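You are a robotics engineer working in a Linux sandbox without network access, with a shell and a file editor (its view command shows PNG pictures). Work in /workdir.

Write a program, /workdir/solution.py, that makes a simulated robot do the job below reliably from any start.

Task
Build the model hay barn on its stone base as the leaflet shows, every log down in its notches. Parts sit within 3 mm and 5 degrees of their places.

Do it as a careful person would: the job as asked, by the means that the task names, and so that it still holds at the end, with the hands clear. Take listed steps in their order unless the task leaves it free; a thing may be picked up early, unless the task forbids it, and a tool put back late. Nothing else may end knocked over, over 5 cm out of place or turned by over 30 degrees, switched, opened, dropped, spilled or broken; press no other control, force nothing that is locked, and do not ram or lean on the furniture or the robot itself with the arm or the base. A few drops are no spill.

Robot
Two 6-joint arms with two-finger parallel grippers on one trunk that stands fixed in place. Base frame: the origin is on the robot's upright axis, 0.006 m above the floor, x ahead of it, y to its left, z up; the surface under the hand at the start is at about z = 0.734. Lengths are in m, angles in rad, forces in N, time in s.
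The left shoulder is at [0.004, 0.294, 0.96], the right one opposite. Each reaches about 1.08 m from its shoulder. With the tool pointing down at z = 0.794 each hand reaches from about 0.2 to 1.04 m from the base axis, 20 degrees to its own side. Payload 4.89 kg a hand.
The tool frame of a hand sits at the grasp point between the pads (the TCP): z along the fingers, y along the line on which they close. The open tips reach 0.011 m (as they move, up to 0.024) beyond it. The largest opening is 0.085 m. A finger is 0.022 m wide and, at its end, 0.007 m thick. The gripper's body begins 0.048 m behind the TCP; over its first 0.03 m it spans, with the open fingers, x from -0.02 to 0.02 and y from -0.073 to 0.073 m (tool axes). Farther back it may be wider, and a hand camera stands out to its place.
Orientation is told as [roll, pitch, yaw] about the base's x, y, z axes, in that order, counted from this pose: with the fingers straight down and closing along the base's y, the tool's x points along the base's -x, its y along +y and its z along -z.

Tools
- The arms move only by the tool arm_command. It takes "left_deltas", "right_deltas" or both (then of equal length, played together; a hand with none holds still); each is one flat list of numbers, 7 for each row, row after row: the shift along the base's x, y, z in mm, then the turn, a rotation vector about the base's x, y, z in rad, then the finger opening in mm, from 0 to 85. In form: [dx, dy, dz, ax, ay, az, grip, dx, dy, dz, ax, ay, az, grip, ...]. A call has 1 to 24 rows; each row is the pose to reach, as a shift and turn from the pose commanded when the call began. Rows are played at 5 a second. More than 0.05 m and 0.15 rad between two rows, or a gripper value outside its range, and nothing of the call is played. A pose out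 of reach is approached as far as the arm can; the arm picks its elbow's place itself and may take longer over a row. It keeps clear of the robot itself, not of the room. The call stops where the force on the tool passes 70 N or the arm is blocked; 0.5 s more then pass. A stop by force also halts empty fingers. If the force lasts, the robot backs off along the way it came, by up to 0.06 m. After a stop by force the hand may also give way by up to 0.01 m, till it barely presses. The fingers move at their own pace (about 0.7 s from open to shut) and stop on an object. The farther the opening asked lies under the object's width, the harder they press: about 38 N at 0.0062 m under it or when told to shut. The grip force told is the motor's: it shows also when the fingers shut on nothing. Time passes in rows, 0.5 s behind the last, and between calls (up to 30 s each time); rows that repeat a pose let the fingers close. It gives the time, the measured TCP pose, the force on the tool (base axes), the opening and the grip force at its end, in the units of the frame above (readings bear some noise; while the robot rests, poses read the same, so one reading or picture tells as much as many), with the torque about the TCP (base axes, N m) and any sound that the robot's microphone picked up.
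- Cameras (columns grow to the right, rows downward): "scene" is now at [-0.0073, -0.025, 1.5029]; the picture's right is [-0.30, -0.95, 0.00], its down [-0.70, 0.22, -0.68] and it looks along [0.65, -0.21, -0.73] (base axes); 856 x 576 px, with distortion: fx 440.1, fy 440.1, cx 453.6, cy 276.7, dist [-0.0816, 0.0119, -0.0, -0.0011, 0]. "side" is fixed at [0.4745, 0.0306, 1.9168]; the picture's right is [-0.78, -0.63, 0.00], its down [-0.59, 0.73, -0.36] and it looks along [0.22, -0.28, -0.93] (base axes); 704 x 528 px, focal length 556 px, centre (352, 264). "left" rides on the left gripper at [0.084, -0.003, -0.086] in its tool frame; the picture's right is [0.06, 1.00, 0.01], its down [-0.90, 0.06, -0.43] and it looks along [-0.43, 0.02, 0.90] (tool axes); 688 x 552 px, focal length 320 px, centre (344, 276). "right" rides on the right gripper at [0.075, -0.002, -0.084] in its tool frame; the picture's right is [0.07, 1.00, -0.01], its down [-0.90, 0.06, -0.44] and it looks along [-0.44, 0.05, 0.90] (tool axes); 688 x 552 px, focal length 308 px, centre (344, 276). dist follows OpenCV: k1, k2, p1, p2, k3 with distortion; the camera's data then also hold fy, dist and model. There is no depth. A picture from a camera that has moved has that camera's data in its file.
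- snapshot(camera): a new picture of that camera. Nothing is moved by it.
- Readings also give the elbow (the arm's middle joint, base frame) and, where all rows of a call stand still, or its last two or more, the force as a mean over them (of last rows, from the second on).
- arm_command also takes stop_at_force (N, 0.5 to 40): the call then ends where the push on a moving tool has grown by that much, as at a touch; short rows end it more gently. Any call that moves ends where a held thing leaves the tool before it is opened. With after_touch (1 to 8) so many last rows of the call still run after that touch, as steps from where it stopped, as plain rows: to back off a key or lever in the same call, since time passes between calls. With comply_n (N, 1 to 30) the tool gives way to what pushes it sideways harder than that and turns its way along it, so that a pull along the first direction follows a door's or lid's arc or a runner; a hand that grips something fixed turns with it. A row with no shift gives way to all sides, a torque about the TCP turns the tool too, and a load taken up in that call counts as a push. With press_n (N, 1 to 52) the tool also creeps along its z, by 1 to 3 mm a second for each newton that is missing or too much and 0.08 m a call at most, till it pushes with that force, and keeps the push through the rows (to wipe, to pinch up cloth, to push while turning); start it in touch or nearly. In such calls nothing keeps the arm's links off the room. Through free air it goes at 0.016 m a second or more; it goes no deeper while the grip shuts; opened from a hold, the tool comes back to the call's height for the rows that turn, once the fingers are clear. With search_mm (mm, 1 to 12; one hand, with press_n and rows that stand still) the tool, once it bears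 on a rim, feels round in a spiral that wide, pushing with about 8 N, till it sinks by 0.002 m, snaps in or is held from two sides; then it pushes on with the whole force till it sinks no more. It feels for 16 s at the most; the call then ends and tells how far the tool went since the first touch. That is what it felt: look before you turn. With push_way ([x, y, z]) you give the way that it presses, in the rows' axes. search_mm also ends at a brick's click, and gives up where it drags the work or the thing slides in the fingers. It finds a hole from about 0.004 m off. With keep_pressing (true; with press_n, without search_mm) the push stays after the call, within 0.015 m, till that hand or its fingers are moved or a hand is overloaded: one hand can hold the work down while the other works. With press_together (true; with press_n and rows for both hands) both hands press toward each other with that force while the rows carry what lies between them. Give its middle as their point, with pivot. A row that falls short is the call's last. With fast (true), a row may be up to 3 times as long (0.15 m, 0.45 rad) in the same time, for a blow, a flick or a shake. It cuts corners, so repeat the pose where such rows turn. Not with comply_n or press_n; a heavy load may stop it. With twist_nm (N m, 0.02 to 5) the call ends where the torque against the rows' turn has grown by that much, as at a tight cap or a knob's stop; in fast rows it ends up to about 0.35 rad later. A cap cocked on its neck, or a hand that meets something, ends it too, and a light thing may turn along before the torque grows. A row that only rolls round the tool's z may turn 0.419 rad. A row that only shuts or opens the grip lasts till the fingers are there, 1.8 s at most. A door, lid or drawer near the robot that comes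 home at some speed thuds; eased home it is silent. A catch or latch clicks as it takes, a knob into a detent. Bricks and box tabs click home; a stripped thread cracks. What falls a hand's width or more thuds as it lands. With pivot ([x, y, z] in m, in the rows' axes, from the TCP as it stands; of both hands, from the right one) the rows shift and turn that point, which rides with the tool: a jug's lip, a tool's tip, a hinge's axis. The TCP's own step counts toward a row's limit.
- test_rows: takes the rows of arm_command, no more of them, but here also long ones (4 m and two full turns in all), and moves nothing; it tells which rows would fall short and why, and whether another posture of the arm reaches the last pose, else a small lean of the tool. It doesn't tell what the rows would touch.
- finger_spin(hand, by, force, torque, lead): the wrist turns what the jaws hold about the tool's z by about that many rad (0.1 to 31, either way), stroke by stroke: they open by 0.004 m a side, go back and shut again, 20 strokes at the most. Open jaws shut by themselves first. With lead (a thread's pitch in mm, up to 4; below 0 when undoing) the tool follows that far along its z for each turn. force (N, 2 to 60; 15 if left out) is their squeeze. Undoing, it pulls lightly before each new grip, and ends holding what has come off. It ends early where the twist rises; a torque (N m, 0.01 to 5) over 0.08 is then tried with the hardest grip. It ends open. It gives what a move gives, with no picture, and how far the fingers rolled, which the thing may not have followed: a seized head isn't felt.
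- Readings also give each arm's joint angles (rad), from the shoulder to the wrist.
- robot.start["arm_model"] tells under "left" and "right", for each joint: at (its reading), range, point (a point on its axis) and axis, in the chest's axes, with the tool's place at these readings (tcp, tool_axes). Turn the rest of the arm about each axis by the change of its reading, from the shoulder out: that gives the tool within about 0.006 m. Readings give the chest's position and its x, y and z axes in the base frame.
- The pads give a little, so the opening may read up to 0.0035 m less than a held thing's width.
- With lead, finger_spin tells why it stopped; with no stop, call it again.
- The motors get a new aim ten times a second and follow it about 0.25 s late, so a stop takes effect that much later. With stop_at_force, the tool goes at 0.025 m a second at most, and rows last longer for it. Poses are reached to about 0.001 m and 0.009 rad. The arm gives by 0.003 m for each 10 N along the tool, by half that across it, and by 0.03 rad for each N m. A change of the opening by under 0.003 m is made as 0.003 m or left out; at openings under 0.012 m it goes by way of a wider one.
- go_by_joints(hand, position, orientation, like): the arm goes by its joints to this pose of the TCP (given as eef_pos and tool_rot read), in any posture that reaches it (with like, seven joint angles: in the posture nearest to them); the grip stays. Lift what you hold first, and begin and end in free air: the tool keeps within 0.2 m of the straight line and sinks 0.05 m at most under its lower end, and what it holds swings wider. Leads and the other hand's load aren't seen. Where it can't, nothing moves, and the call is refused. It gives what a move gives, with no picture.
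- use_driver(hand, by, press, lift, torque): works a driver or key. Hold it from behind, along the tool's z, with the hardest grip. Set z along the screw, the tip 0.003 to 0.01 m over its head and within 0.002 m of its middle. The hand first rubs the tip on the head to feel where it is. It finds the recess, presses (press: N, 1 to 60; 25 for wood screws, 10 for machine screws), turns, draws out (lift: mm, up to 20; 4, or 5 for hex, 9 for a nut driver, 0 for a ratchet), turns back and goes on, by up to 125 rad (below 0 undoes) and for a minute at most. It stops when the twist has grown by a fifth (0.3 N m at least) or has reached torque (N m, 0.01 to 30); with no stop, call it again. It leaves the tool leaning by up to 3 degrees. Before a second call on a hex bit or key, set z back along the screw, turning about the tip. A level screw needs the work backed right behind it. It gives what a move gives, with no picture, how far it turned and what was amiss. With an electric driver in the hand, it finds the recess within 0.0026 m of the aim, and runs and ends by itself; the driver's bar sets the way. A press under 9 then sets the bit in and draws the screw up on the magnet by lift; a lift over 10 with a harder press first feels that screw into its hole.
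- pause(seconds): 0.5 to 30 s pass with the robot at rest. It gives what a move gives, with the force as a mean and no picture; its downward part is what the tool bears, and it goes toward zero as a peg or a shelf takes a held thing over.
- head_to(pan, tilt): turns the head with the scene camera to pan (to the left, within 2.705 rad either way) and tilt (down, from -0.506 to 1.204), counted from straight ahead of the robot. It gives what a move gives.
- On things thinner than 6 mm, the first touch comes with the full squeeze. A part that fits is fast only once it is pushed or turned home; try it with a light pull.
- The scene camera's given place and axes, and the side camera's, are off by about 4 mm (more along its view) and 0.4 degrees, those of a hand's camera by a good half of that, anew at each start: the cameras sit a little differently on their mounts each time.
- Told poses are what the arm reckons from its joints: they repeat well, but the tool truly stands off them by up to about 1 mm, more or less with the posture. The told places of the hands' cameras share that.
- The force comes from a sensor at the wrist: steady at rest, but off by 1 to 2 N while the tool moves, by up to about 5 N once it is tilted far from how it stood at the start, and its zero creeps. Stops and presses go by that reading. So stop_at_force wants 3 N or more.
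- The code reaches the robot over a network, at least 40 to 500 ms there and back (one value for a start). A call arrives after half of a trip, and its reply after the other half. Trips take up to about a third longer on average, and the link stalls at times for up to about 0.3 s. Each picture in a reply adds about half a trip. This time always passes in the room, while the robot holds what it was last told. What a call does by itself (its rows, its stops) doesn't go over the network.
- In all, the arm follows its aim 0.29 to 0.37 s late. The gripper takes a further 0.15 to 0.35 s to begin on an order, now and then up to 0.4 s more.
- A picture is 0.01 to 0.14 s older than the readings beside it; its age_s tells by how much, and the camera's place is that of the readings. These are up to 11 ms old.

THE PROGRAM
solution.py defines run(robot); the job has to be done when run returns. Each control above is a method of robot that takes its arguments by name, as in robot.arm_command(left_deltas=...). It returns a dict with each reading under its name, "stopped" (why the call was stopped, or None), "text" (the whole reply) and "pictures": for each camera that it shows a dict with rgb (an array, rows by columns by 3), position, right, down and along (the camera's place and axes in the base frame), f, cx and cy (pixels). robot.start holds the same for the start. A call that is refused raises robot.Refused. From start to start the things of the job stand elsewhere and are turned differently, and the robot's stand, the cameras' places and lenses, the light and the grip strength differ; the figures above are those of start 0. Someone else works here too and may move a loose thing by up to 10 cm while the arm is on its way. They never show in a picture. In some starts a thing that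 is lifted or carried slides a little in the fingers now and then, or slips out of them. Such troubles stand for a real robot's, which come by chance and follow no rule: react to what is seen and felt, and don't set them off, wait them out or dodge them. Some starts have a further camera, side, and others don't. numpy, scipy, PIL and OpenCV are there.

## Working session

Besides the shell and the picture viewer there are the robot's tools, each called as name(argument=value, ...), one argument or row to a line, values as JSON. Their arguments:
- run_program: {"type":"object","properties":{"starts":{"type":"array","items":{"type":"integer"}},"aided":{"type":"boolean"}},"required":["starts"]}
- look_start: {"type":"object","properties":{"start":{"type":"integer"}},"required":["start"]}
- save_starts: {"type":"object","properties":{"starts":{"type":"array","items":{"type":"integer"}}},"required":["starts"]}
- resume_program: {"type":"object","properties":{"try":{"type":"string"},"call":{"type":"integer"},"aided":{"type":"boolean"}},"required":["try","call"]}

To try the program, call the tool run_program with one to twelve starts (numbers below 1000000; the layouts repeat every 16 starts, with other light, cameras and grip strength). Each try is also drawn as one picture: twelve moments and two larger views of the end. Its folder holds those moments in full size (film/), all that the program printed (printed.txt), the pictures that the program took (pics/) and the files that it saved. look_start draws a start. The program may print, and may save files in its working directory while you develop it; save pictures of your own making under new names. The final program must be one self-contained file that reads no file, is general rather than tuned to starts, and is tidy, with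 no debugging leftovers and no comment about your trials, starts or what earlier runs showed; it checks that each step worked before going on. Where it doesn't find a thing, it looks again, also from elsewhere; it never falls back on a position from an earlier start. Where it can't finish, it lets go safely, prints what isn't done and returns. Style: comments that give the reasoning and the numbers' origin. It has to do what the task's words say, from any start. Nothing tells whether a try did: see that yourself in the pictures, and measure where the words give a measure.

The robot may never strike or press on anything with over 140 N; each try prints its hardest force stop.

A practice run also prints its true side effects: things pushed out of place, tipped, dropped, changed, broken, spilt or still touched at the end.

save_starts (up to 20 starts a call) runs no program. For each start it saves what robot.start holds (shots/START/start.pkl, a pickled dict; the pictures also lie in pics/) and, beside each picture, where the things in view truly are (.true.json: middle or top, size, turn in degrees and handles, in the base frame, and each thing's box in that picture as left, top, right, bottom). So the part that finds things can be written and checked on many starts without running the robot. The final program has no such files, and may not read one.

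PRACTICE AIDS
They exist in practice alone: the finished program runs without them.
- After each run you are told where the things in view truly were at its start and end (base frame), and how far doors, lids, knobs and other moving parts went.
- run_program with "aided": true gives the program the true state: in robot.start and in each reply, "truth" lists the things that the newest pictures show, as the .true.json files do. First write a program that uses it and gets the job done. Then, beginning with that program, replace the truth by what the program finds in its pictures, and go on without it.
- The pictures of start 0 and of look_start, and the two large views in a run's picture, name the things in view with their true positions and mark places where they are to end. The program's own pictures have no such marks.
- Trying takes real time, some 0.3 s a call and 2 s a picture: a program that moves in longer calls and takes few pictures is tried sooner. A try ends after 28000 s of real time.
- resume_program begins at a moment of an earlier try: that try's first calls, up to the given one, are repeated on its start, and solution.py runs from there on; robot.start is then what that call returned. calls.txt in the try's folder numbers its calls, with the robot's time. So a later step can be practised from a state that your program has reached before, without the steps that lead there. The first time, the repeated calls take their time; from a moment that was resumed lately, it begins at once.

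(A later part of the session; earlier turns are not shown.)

```bash
cd /workdir && ls && wc -l src/*.py && cat mk.sh && cat src/10_geometry.py
```

```text
__pycache__
dev
ls_start.py
mk.sh
mont.py
pics
plot_layouts.py
runs
shots
solution.py
src
src_v1
src_v2
start0
v
  312 src/10_geometry.py
  256 src/20_vision.py
  149 src/30_arm.py
  335 src/40_table.py
  323 src/50_plan.py
  469 src/60_job.py
 1844 total
cat src/*.py dev/wrap.py $1 > solution.py; python -m py_compile solution.py; date
import itertools
from collections import Counter
from contextlib import suppress
from functools import cached_property, lru_cache

import cv2
import numpy as np
from numpy.linalg import inv, norm
from scipy.ndimage import gaussian_filter1d
from scipy.signal import find_peaks
from scipy.spatial import ConvexHull, cKDTree
from scipy.spatial.transform import Rotation

X, Y, Z = np.eye(3)
SAME = np.eye(4)
DEG = np.pi / 180


# --------------------------------------------------------------------------
# Poses and solids.  Lengths are in mm, angles in rad, poses 4 x 4 matrices.
# --------------------------------------------------------------------------

def pose(place=(0, 0, 0), turn=(0, 0, 0)):
    """The pose with this origin and this rotation vector."""
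    T = np.eye(4)
    T[:3, :3] = cv2.Rodrigues(np.asarray(turn, float))[0]
    T[:3, 3] = place
    return T


def turned(axis, angle):
    return pose(turn=axis * angle)


def raised(T, height):
    return pose(Z * height) @ T


def apply(T, points):
    return points @ T[:3, :3].T + T[:3, 3]


def turn_between(A, B):
    """Rotation vector (base axes) that turns pose A into pose B."""
    return Rotation.from_matrix(B[:3, :3] @ A[:3, :3].T).as_rotvec()


def unit(v):
    return v / (norm(v, axis=-1, keepdims=True) + 1e-12)


def along(place, direction):
    """The pose at this place with x along this direction and y level."""
    T, across = pose(place), unit(np.cross(Z, direction))
    T[:3, :3] = np.column_stack([direction, across, np.cross(direction, across)])
    return T


def level(T):
    return along(T[:3, 3], unit(T[:3, 0] * (1, 1, 0)))


class Convex:
    """The convex hull of some corners, with its faces' planes and its plain edges.
    Its warmth is its colour on the scale that View uses."""

    def __init__(self, corners, warmth=1.0):
        self.corners, self.warmth = np.array(corners, float), warmth
        hull = ConvexHull(self.corners)
        self.faces = np.unique(hull.equations.round(5) + 0.0, axis=0)
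        normals = hull.equations[:, :3]
        self.edges = [np.delete(hull.simplices[i], k)
                      for (i, k), j in np.ndenumerate(hull.neighbors)
                      if i < j and normals[i] @ normals[j] < np.cos(20 * DEG)]


def prism(axis, ends, polygon, warmth=1.0):
    """A convex polygon drawn out along the x, y or z axis (0, 1, 2)."""
    return Convex(np.vstack([np.insert(np.array(polygon, float), axis, end, axis=1)
                             for end in ends]), warmth)


def block(xs, ys, zs, warmth=1.0):
    return Convex(list(itertools.product(xs, ys, zs)), warmth)


class Shape:
    """A union of convex solids, with sample points along the edges that the union really has."""

    def __init__(self, name, solids, spacing=3.0):
        self.name, self.solids = name, solids
        most = max(len(s.faces) for s in solids)
        self.faces = np.array([np.resize(s.faces, (most, 4)) for s in solids])
        self.corners = np.vstack([s.corners for s in solids])
        self.low, self.high = self.corners.min(0), self.corners.max(0)
        self.middle = (self.low + self.high) / 2
        self.radius = norm(self.high - self.middle)
        self.half_length = self.high[0]
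        points, tangents = [], []
        for solid in solids:
            for a, b in solid.corners[np.array(solid.edges)]:
                # Long edges get fewer samples per mm: the short ones alone fix a log lengthwise.
                length = norm(b - a)
                n = int(min(length, 20 + length / 3) / spacing)
                points.append(a + np.outer((np.arange(n) + 0.5) / n, b - a))
                tangents.append(np.tile(unit(b - a), (n, 1)))
        points, tangents = np.vstack(points), np.vstack(tangents)
        # A small ring round a seam lies half in the solid; round a true edge it doesn't.
        u = unit(np.cross(tangents, [0.31, 0.57, 0.76]))
        angles = np.arange(48) * np.pi / 24
        ring = (u[:, None] * np.cos(angles)[:, None]
                + np.cross(tangents, u)[:, None] * np.sin(angles)[:, None])
        inside = self.distance((points[:, None] + 0.1 * ring).reshape(-1, 3)).reshape(-1, 48) < 1e-4
        share = inside.mean(1)
        keep = (abs(share - 0.5) > 0.07) & (share < 0.95)
        for _, twin in cKDTree(points).query_pairs(0.3):
            keep[twin] = False
        self.points, self.tangents = points[keep], tangents[keep]
        self.inward = unit((ring * inside[..., None]).sum(1))[keep]
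        self.half_wedge = np.pi * share[keep]

    def distance(self, points):
        """How far points lie outside (a little too low near corners); negative inside."""
        heights = points @ self.faces[..., :3].reshape(-1, 3).T + self.faces[..., 3].ravel()
        return heights.reshape(len(points), *self.faces.shape[:2]).max(2).min(1)

    def hides(self, eye, points):
        """Which points the solid hides from the eye (all in the shape's own frame)."""
        hidden = np.zeros(len(points), bool)
        rays = points - eye + 1e-9
        a, b = (self.low - eye) / rays, (self.high - eye) / rays
        near = np.flatnonzero(np.minimum(a, b).max(1) < np.minimum(np.maximum(a, b).min(1), 1))
        if len(near):
            # Shrunk by 0.1 mm, so that a face doesn't hide its own edges.
            height = self.faces[..., :3] @ eye + self.faces[..., 3] + 0.1
            slope = (rays[near] @ self.faces[..., :3].reshape(-1, 3).T).reshape(-1, *height.shape)
            t = -height / (slope + 1e-12)
            enter = np.where(slope < 0, t, 0).max(2)
            leave = np.where(slope >= 0, t, 1).min(2)
            hidden[near] = (enter < leave).any(1)
        return hidden


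class Wires:
    """Bare straight edges, which can be fitted to a picture like a Shape."""

    def __init__(self, segments):
        a, b = np.array(segments, float).transpose(1, 0, 2)
        self.points = np.vstack([a + t * (b - a) for t in np.arange(0.05, 1, 0.1)])
        self.tangents = np.tile(unit(b - a), (10, 1))
        self.inward, self.half_wedge = 0 * self.points, np.zeros(len(self.points))

    def hides(self, eye, points):
        return np.zeros(len(points), bool)


# --------------------------------------------------------------------------
# The kit.  Sizes are measured on the parts.  Each part has x along its length
# and z = 0 at its underside, and looks the same after half a turn about z.
# --------------------------------------------------------------------------

LOG, CHAMFER = 22.0, 4.0          # a log's width and height, and what is cut off its long edges
NOTCH_WIDTH, NOTCH_DEPTH = 22.9, 5.35
BEVEL_WIDTH, BEVEL_DEPTH = 1.0, 1.7   # at the rim of a log's or a sill's notch
END_WALL, SIDE_WALL = 66.0, 44.0  # the walls' middle lines, from the barn's middle
PLATE_TOP, SILL_TOP = 15.8, 32.2
GABLE_TOP, HOOK_HEIGHT = 44.2, 9.0
ROOF_SLOPE = 22 * DEG
EAVE = np.array([85.0, 14.3])     # on a gable: the corner between its slope and its hook
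BOARD_TOP, POLE_TOP, POLE_WIDTH, PANEL_WIDTH = 6.0, 20.0, 12.0, 76.0
SLATE, GREY, PALE_WOOD = 0.2, 0.42, 0.76   # warmth, where the table has 0 and a log 1


def notched_bar(half_length, notch):
    """The stretches of a bar along x: (full ones, notched ones)."""
    inner, outer = notch - NOTCH_WIDTH / 2, notch + NOTCH_WIDTH / 2
    return ([(-half_length, -outer), (-inner, inner), (outer, half_length)],
            [(-outer, -inner), (inner, outer)])


def log_shape(name, length, notch):
    def octagon(x, sunk, cut):
        w, h = LOG / 2, LOG / 2 - sunk
        return [(x, i * y, LOG / 2 + j * z) for i in (-1, 1) for j in (-1, 1)
                for y, z in ((w, h - cut), (w - cut, h))]

    full, necks = notched_bar(length / 2, notch)
    bodies = [Convex(octagon(a, BEVEL_DEPTH, CHAMFER) + octagon(a + BEVEL_WIDTH, 0, CHAMFER)
                     + octagon(b - BEVEL_WIDTH, 0, CHAMFER) + octagon(b, BEVEL_DEPTH, CHAMFER))
              for a, b in full]
    return Shape(name, bodies + [Convex(octagon(a, NOTCH_DEPTH, 1) + octagon(b, NOTCH_DEPTH, 1))
                                 for a, b in necks])


def gable_height(x):
    return min(EAVE[1] + (EAVE[0] - abs(x)) * np.tan(ROOF_SLOPE), GABLE_TOP)


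def gable_shape():
    n, h = NOTCH_WIDTH / 2, LOG / 2
    up = np.array([np.sin(ROOF_SLOPE), np.cos(ROOF_SLOPE)])
    stretches = [(n, SIDE_WALL - n, 0), (SIDE_WALL - n, SIDE_WALL + n, NOTCH_DEPTH),
                 (SIDE_WALL + n, EAVE[0], 0)]
    half = [[(a, foot), (b, foot), (b, gable_height(b)), (a, gable_height(a))] for a, b, foot in stretches]
    half.append([(EAVE[0], 0), (95, 0), (95, gable_height(95) + HOOK_HEIGHT / up[1]),
                 EAVE + HOOK_HEIGHT * up, EAVE])
    return Shape("gable", [block((-n, n), (-h, h), (0, GABLE_TOP - NOTCH_DEPTH), PALE_WOOD)]
                 + [prism(1, (-h, h), np.array(p) * (side, 1), PALE_WOOD)
                    for p in half for side in (-1, 1)])


def panel_shape():
    w, p = PANEL_WIDTH / 2, POLE_WIDTH / 2
    return Shape("roof panel", [block((-107.5, 107.5), (-w, w), (0, BOARD_TOP), GREY),
                                block((-100, 100), (-p, p), (BOARD_TOP, POLE_TOP))])


def base_shape():
    def tapered(xs, ys, levels, warmth):
        """A block that is drawn in on all sides by so much at each height."""
        return Convex([(x, y, z) for z, inset in levels for x in (xs[0] + inset, xs[1] - inset)
                       for y in (ys[0] + inset, ys[1] - inset)], warmth)

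    full, notches = notched_bar(95, END_WALL)
    # The plate's rim is rounded.  The edge is put where a camera above it sees the outline.
    solids = [tapered((-125, 125), (-90, 90), [(1, 0.5), (14.1, 0.3), (PLATE_TOP, 10)], SLATE)]
    for y in (-SIDE_WALL, SIDE_WALL):
        ys, foot = (y - LOG / 2, y + LOG / 2), (PLATE_TOP, 0)
        solids += [tapered(xs, ys, [foot, (SILL_TOP - BEVEL_DEPTH, 0), (SILL_TOP, BEVEL_WIDTH)], GREY) for xs in full]
        solids += [tapered(xs, ys, [foot, (SILL_TOP - NOTCH_DEPTH, 0.7)], GREY) for xs in np.add(notches, (-0.7, 0.7))]
    return Shape("stone base", solids)


SHORT = log_shape("short log", 140, SIDE_WALL)
LONG = log_shape("long log", 190, END_WALL)
GABLE, PANEL, BASE = gable_shape(), panel_shape(), base_shape()
LOGS = SHORT, LONG
HALF_TURN = turned(Z, np.pi)


def rolled(shape, angle):
    """A turn of a part about its own long axis."""
    return pose(shape.middle) @ turned(X, angle) @ pose(-shape.middle)


def alike(shape, T=SAME):
    """The poses in which a part looks as it does at T.  A log is notched above and below."""
    poses = [T, T @ HALF_TURN]
    return poses + [P @ rolled(shape, np.pi) for P in poses if shape in LOGS]


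def leaflet():
    """The leaflet's steps in their order: (shape, its seats in the barn's frame).
    Each course sinks into the one below by the depth of both their notches."""
    def pair(T):
        return [T, HALF_TURN @ T]

    steps, top = [], SILL_TOP
    for shape in [SHORT, LONG] * 3 + [GABLE]:
        z = top - 2 * NOTCH_DEPTH
        steps.append((shape, pair(pose((0, SIDE_WALL, z)) if shape is LONG
                                  else pose((END_WALL, 0, z), Z * np.pi / 2))))
        top = z + shape.high[2]
    steps.append((LONG, [pose(Z * (top - 2 * NOTCH_DEPTH))]))
    # A panel belongs against the gables' hooks.  It has 3.8 mm of room
    # between them and the ridge log, and is laid so as to land on neither.
    eave = pose((0, EAVE[0], z + EAVE[1]), -X * ROOF_SLOPE)
    return steps + [(PANEL, pair(eave @ pose(-Y * (PANEL_WIDTH / 2 + 1.3))))]


STEPS = leaflet()
KIT = Counter(shape for shape, seats in STEPS for _ in seats)


def tip_reach(opening):
    """How far the fingertips stand out beyond the TCP (felt on a table top)."""
    return float(np.interp(opening, [12, 22, 30, 40, 60, 85], [24.5, 24.2, 23.7, 22.5, 19, 11]))


@lru_cache(maxsize=None)
def hand_shape(opening):
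    """The gripper with its camera and wrist in the tool frame, from its outline in pictures."""
    gap, tip = opening / 2, tip_reach(opening)
    elbow = 62 + opening / 8
    solids = [block((-16, 16), (-42, 42), (-100, -66)), block((-16, 16), (-24, 24), (-66, -48)),
              block((-38, 38), (-38, 38), (-200, -98)), block((-56, -28), (-18, 18), (-120, -80)),
              block((55, 102), (-18, 18), (-125, -82)), block((-52, 52), (-52, 52), (-300, -190))]
    for s in (-1, 1):
        def across(points):
            return np.array(points) * (s, 1)
        solids += [
            block((-11, 11), (s * gap, s * (gap + 7.5)), (tip - 7, tip)),
            block((-11, 11), (s * gap, s * (gap + 13.5)), (tip - 39, tip - 7)),
            prism(0, (-14, 14), across([(gap, tip - 39), (gap + 14, tip - 39), (gap + 30, tip - 46),
                                      (gap + 32, tip - 60), (gap, tip - 60)])),
            prism(0, (-20, 20), across([(gap, tip - 60), (gap + 14, tip - 60), (20, -84), (6, -84)])),
            prism(0, (-12, 12), across([(gap + 18, tip - 50), (gap + 30, tip - 46),
                                      (elbow, tip - 97), (elbow - 12, tip - 103)]))]
    return Shape("hand", solids, spacing=4.0)


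def pad_edges(opening):
    """What a hand's camera sees of its two pads: the light strip on the near side
    (three edges), and the far edge and the tip of the gripping face."""
    gap, tip = opening / 2, tip_reach(opening)
    root = tip - 37.5
    one = np.array([[(11, gap + 1.3, root), (11, gap + 1.3, tip - 4)],
                    [(11, gap + 6.5, root), (11, gap + 6.5, tip - 8)],
                    [(11, gap + 1.8, root), (11, gap + 6.0, root)],
                    [(-11, gap, root), (-11, gap, tip - 4)],
                    [(-7, gap, tip), (7, gap, tip)]])
    return Wires(np.vstack([one, one * (1, -1, 1)]))
```

```bash
cd /workdir && cat src/20_vision.py
```

```text
# --------------------------------------------------------------------------
# Pictures, and fitting a shape's edges to them
# --------------------------------------------------------------------------

def camera_pose(picture):
    T = pose(np.asarray(picture["position"]) * 1000)
    axes = np.column_stack([picture[k] for k in ("right", "down", "along")])
    T[:3, :3] = Rotation.from_matrix(axes).as_matrix()
    return T


def sample(image, pixels):
    """The image at sub-pixel places (an array of shape rows x columns x 2)."""
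    return cv2.remap(image, pixels.astype(np.float32), None, cv2.INTER_LINEAR,
                     borderMode=cv2.BORDER_REPLICATE)


def grown(mask, pixels):
    return cv2.dilate(mask.astype(np.uint8), np.ones((2 * pixels + 1,) * 2, np.uint8)) > 0


def largest_patch(mask):
    count, labels, stats, _ = cv2.connectedComponentsWithStats(mask.astype(np.uint8))
    return labels == 1 + stats[1:, cv2.CC_STAT_AREA].argmax() if count > 1 else mask


class View:
    """A picture with its camera's pose; `clear` marks what the hand itself doesn't cover."""

    def __init__(self, picture, camera, colours=((1, 1, 1), 0.33), tool=None, opening=85):
        self.picture, self.camera, self.tool, self.eye = picture, camera, tool, camera[:3, 3]
        table_colour, log_warmth = colours
        self.rgb = (picture["rgb"] * np.mean(table_colour) / table_colour).astype(np.float32)
        soft = cv2.GaussianBlur(self.rgb, (0, 0), 0.8)
        self.light = soft.mean(2)
        # Red minus blue over brightness hardly changes in shade.  It is scaled
        # to 0 on the blue table and 1 on a log, whatever the light and the camera.
        self.warmth = (soft[..., 0] - soft[..., 2]) / (3 * self.light + 20) / float(log_warmth)
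        self.clear = np.ones(self.light.shape, bool)
        if tool is not None:
            self.clear = ~grown(self.paint([(hand_shape(round(opening)), tool)]) > 0, 3)

    @cached_property
    def gradients(self):
        soft = cv2.GaussianBlur(self.rgb, (0, 0), 1.2)
        scale = 0.4 * soft.mean(2, keepdims=True) + 12
        return [cv2.Sobel(soft, cv2.CV_32F, *order) / scale for order in ((1, 0), (0, 1))]

    def colours(self, cells):
        """The table's colour and the logs' warmth in this camera, from a grid of
        points on the table top: most show the bare table, the warmest show logs."""
        pixels = self.project(cells)
        rgb = sample(cv2.blur(self.picture["rgb"], (3, 3)), pixels)[self.shows(pixels)].astype(float)
        coolness = rgb[:, 2] / (rgb[:, 0] + 5)
        table = np.median(rgb[coolness >= np.percentile(coolness, 35)], axis=0)
        rgb *= table.mean() / table
        warmth = (rgb[:, 0] - rgb[:, 2]) / (rgb.sum(1) + 20)
        wood = warmth[warmth > 0.2]
        return table, np.percentile(wood, 70) if len(wood) > 200 else 0.33

    def project(self, points):
        """Pixels of base-frame points; those behind the camera land far outside."""
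        p = self.picture
        q = (points - self.eye) @ self.camera[:3, :3]
        x, y = np.moveaxis(q[..., :2] / np.maximum(q[..., 2:], 1.0), -1, 0)
        if p.get("dist") is not None:
            k1, k2, p1, p2, k3 = p["dist"]
            r2 = np.minimum(x * x + y * y, 3.0)
            k = 1 + r2 * (k1 + r2 * (k2 + r2 * k3))
            x, y = (x * k + 2 * p1 * x * y + p2 * (r2 + 2 * x * x),
                    y * k + 2 * p2 * x * y + p1 * (r2 + 2 * y * y))
        return np.stack([p["cx"] - 0.5 + p["f"] * x, p["cy"] - 0.5 + p.get("fy", p["f"]) * y], -1)

    def shows(self, pixels, border=4):
        rows, columns = self.clear.shape
        u, v = np.moveaxis(np.rint(pixels).astype(int), -1, 0)
        inside = (u >= border) & (u < columns - border) & (v >= border) & (v < rows - border)
        return inside & self.clear[v.clip(0, rows - 1), u.clip(0, columns - 1)]

    def paint(self, things):
        """The warmth that these (shape, pose) pairs would give each pixel."""
        image = np.zeros_like(self.light)
        for shape, T in things:
            for solid in shape.solids:
                corners = apply(T, solid.corners)
                if ((corners - self.eye) @ self.camera[:3, 2] > 5).all():
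                    hull = cv2.convexHull(np.rint(self.project(corners) * 8).astype(np.int32))
                    cv2.fillConvexPoly(image, hull, solid.warmth, shift=3)
        return image

    def edges(self, shape, T, others=()):
        """The shape's edge samples in sight: their indices, pixels, image normals
        (pointing out of the solid) and whether the solid ends there as seen from here."""
        world = apply(T, shape.points)
        index = np.flatnonzero(self.shows(self.project(world)))
        for solid, place in [(shape, T), *others]:
            back = inv(place)
            index = index[~solid.hides(apply(back, self.eye), apply(back, world[index]))]
        world = world[index]
        tangent, inward = shape.tangents[index] @ T[:3, :3].T, shape.inward[index] @ T[:3, :3].T
        pixels = self.project(world)
        normals = unit((self.project(world + tangent) - pixels)[:, ::-1] * (1, -1))
        normals *= np.where(((self.project(world + inward) - pixels) * normals).sum(1) > 0, -1, 1)[:, None]
        sideways = abs((unit(np.cross(world - self.eye, tangent)) * inward).sum(1))
        wedge = shape.half_wedge[index]
        rim = (wedge < np.pi / 2) & (sideways > np.sin(wedge - 0.04))
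        # Edges under 3 px apart melt into one in the picture; the rim is then the one that shows.
        keep = np.ones(len(index), bool)
        if len(index) > 1:
            i, j = cKDTree(pixels).query_pairs(12, output_type="ndarray").T
            melt = ((abs(((pixels[i] - pixels[j]) * normals[i]).sum(1)) < 3)
                    & (abs((normals[i] * normals[j]).sum(1)) > 0.95)
                    & (norm(np.cross(world[i] - world[j], tangent[i]), axis=1) > 0.5))
            keep[np.concatenate([i[melt], j[melt]])] = False
        keep |= rim
        return index[keep], pixels[keep], normals[keep], rim[keep]

    def match(self, shape, T, reach, others=(), by_colour=False):
        """Search `reach` pixels to each side of the shape's edges for the picture's edges.
        by_colour looks only for the warm-to-cool step at the rim, which shadows can't fake."""
        index, pixels, normals, rim = self.edges(shape, T, others)
        if by_colour:
            index, pixels, normals = index[rim], pixels[rim], normals[rim]
        if not len(index):
            return Match(self, np.zeros((0, 3)), np.zeros((0, 2)), np.zeros(0), np.zeros(0))
        steps = np.arange(-reach - 1, reach + 1.1, 0.5)
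        line = pixels[:, None] + normals[:, None] * steps[:, None]
        along = (normals[:, ::-1] * (1, -1))[:, None]
        image = self.warmth if by_colour else self.rgb
        profile = np.mean([sample(image, line + k * along) for k in (-2, -1, 0, 1, 2)], 0)
        change = profile[:, :-2] - profile[:, 2:]
        # Scaled so that 1 is a plain edge, about ten times the cameras' grain.
        if by_colour:
            strength = np.maximum(change, 0) / 0.03
        else:
            strength = norm(change, axis=2) / (0.12 * profile.mean((1, 2))[:, None] + 4)
        left, mid, right = strength[:, :-2], strength[:, 1:-1], strength[:, 2:]
        steps = steps[2:-2]
        peaks = np.where((mid >= left) & (mid > right), mid, 0)
        best = np.arange(len(index)), (peaks * np.exp(-(steps / reach) ** 2)).argmax(1)
        bend = np.maximum(2 * mid[best] - left[best] - right[best], 1e-6)
        offset = steps[best[1]] + (0.25 * (right[best] - left[best]) / bend).clip(-0.25, 0.25)
        weight = ((peaks[best] - 0.15) / 0.85).clip(0, 1)
        return Match(self, shape.points[index], normals, (pixels * normals).sum(1) + offset, weight)


class Match:
    """Edge samples of a shape, and the lines in one picture on which they were found."""

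    def __init__(self, view, points, normals, levels, weight):
        self.view, self.points, self.normals = view, points, normals
        self.levels, self.weight = levels, weight

    def misses(self, T):
        return (self.view.project(apply(T, self.points)) * self.normals).sum(1) - self.levels


def solve(misses, weight, spread, cutoff, start=None):
    """Robust least squares for parameters that are known beforehand to within `spread`.
    Misses of over `cutoff` pixels count as the wrong edge."""
    spread = np.asarray(spread, float)
    x = np.zeros(len(spread)) if start is None else start / spread
    for _ in range(3):
        r = misses(x * spread)
        J = np.column_stack([(misses((x + 1e-3 * e) * spread) - r) * 1e3 for e in np.eye(len(x))])
        # Neighbouring samples err alike, so each counts as if it were good to only 1 px.
        w = weight * np.maximum(1 - (r / cutoff) ** 2, 0) ** 2
        x = x - np.linalg.solve(J.T @ (J * w[:, None]) + np.eye(len(x)), J.T @ (w * r) + x)
    return x * spread


def nudged(T, x):
    return T @ pose(x[:3], x[3:6])


def fit(views, pieces, T, spread, others=(), colour_reach=(), reach=(3, 2)):
    """Fit the pose T of a rigid group of (shape, pose in the group) to the views.
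    `spread` tells how well T is known: along and about its own x, y and z.
    Returns the pose and the share of the edges in sight that the pictures bear out."""
    x, support = np.zeros(6), 0.0
    for r, by_colour in [(r, True) for r in colour_reach] + [(r, False) for r in reach]:
        placed = [(shape, nudged(T, x) @ inner) for shape, inner in pieces]
        found = [(view.match(*placed[i], r, [*others, *placed[:i], *placed[i + 1:]], by_colour), inner)
                 for view in views for i, (_, inner) in enumerate(pieces)]
        weight = np.concatenate([m.weight for m, _ in found])
        if len(weight) < 15:
            return T, 0.0

        def misses(x):
            moved = nudged(T, x)
            return np.concatenate([m.misses(moved @ inner) for m, inner in found])

        x = solve(misses, weight, spread, 1.2 * r if by_colour else 0.8 * r, x)
        support = float(np.mean((abs(misses(x)) < 0.9) * np.minimum(4 * weight, 1)))
    return nudged(T, x), support


def best_of(view, pieces, T, moves, others=()):
    """Of the poses T @ move, the one whose edges lie best on the picture's.  This coarse
    search keeps `fit` from settling on a neighbouring, parallel edge."""
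    du, dv = view.gradients
    poses = T @ moves
    placed = [(shape, T @ inner) for shape, inner in pieces]
    score = np.zeros(len(poses))
    for i, (shape, inner) in enumerate(pieces):
        index, _, normals, _ = view.edges(*placed[i], [*others, *placed[:i], *placed[i + 1:]])
        points = apply(inner, shape.points[index])
        for first in range(0, len(poses) if len(index) else 0, 2000):
            batch = poses[first:first + 2000]
            pixels = view.project(points @ batch[:, :3, :3].transpose(0, 2, 1) + batch[:, None, :3, 3])
            across = sample(du, pixels) * normals[:, :1] + sample(dv, pixels) * normals[:, 1:]
            score[first:first + 2000] += (np.tanh(norm(across, axis=2)) * view.shows(pixels)).sum(1)
    return poses[score.argmax()]


@lru_cache(maxsize=None)
def grid(*ranges):
    """Small moves along and about x, y and z, each range given as (farthest, step)."""
    axes = [np.arange(-far, far + step / 2, step) for far, step in ranges]
    x = np.array(list(itertools.product(*axes, *[[0.0]] * (6 - len(axes)))))
    moves = np.tile(SAME, (len(x), 1, 1))
    moves[:, :3, 3], moves[:, :3, :3] = x[:, :3], Rotation.from_rotvec(x[:, 3:]).as_matrix()
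    return moves


FIXED = (0, 1)   # a range of grid that doesn't move


def wood_surface(views, floor):
    """Depth from pictures taken side by side.  Along each ray from the first camera to a
    grid on the table, the wood lies at the height where all pictures show the same grain.
    Returns these points on a grid twice as fine, and which of them are in sight and wooden."""
    def finer(array):
        return cv2.resize(array.astype(np.float32), None, fx=2, fy=2)

    def grain(view):
        # Without the broad changes of light, since the arm's shadow moves between the pictures.
        light = np.log(view.light + 10)
        return np.dstack([light - cv2.GaussianBlur(light, (0, 0), 4), 0.15 * view.warmth, view.clear])

    first = views[0]
    rise = (first.eye - floor) / (first.eye - floor)[..., 2:]
    pixels = finer(first.project(floor))
    reference, grains = sample(grain(first), pixels), [grain(view) for view in views[1:]]
    heights, costs = np.arange(0, 200, 2.0), []
    for height in heights:
        misfits = [abs(sample(image, finer(view.project(floor + height * rise))) - reference).sum(2)
                   for view, image in zip(views[1:], grains)]
        misfits = [cv2.GaussianBlur(np.minimum(misfit, 0.1), (0, 0), 2.2) for misfit in misfits]
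        # The worst picture is left out: in it the place may be hidden.
        costs.append(np.sum(misfits, 0) - np.max(misfits, 0))
    wooden = sample(first.warmth, pixels) > (SLATE + GREY) / 2
    points = finer(floor) + finer(rise) * (wooden * heights[np.argmin(costs, 0)])[..., None]
    return points, first.shows(pixels), wooden
```

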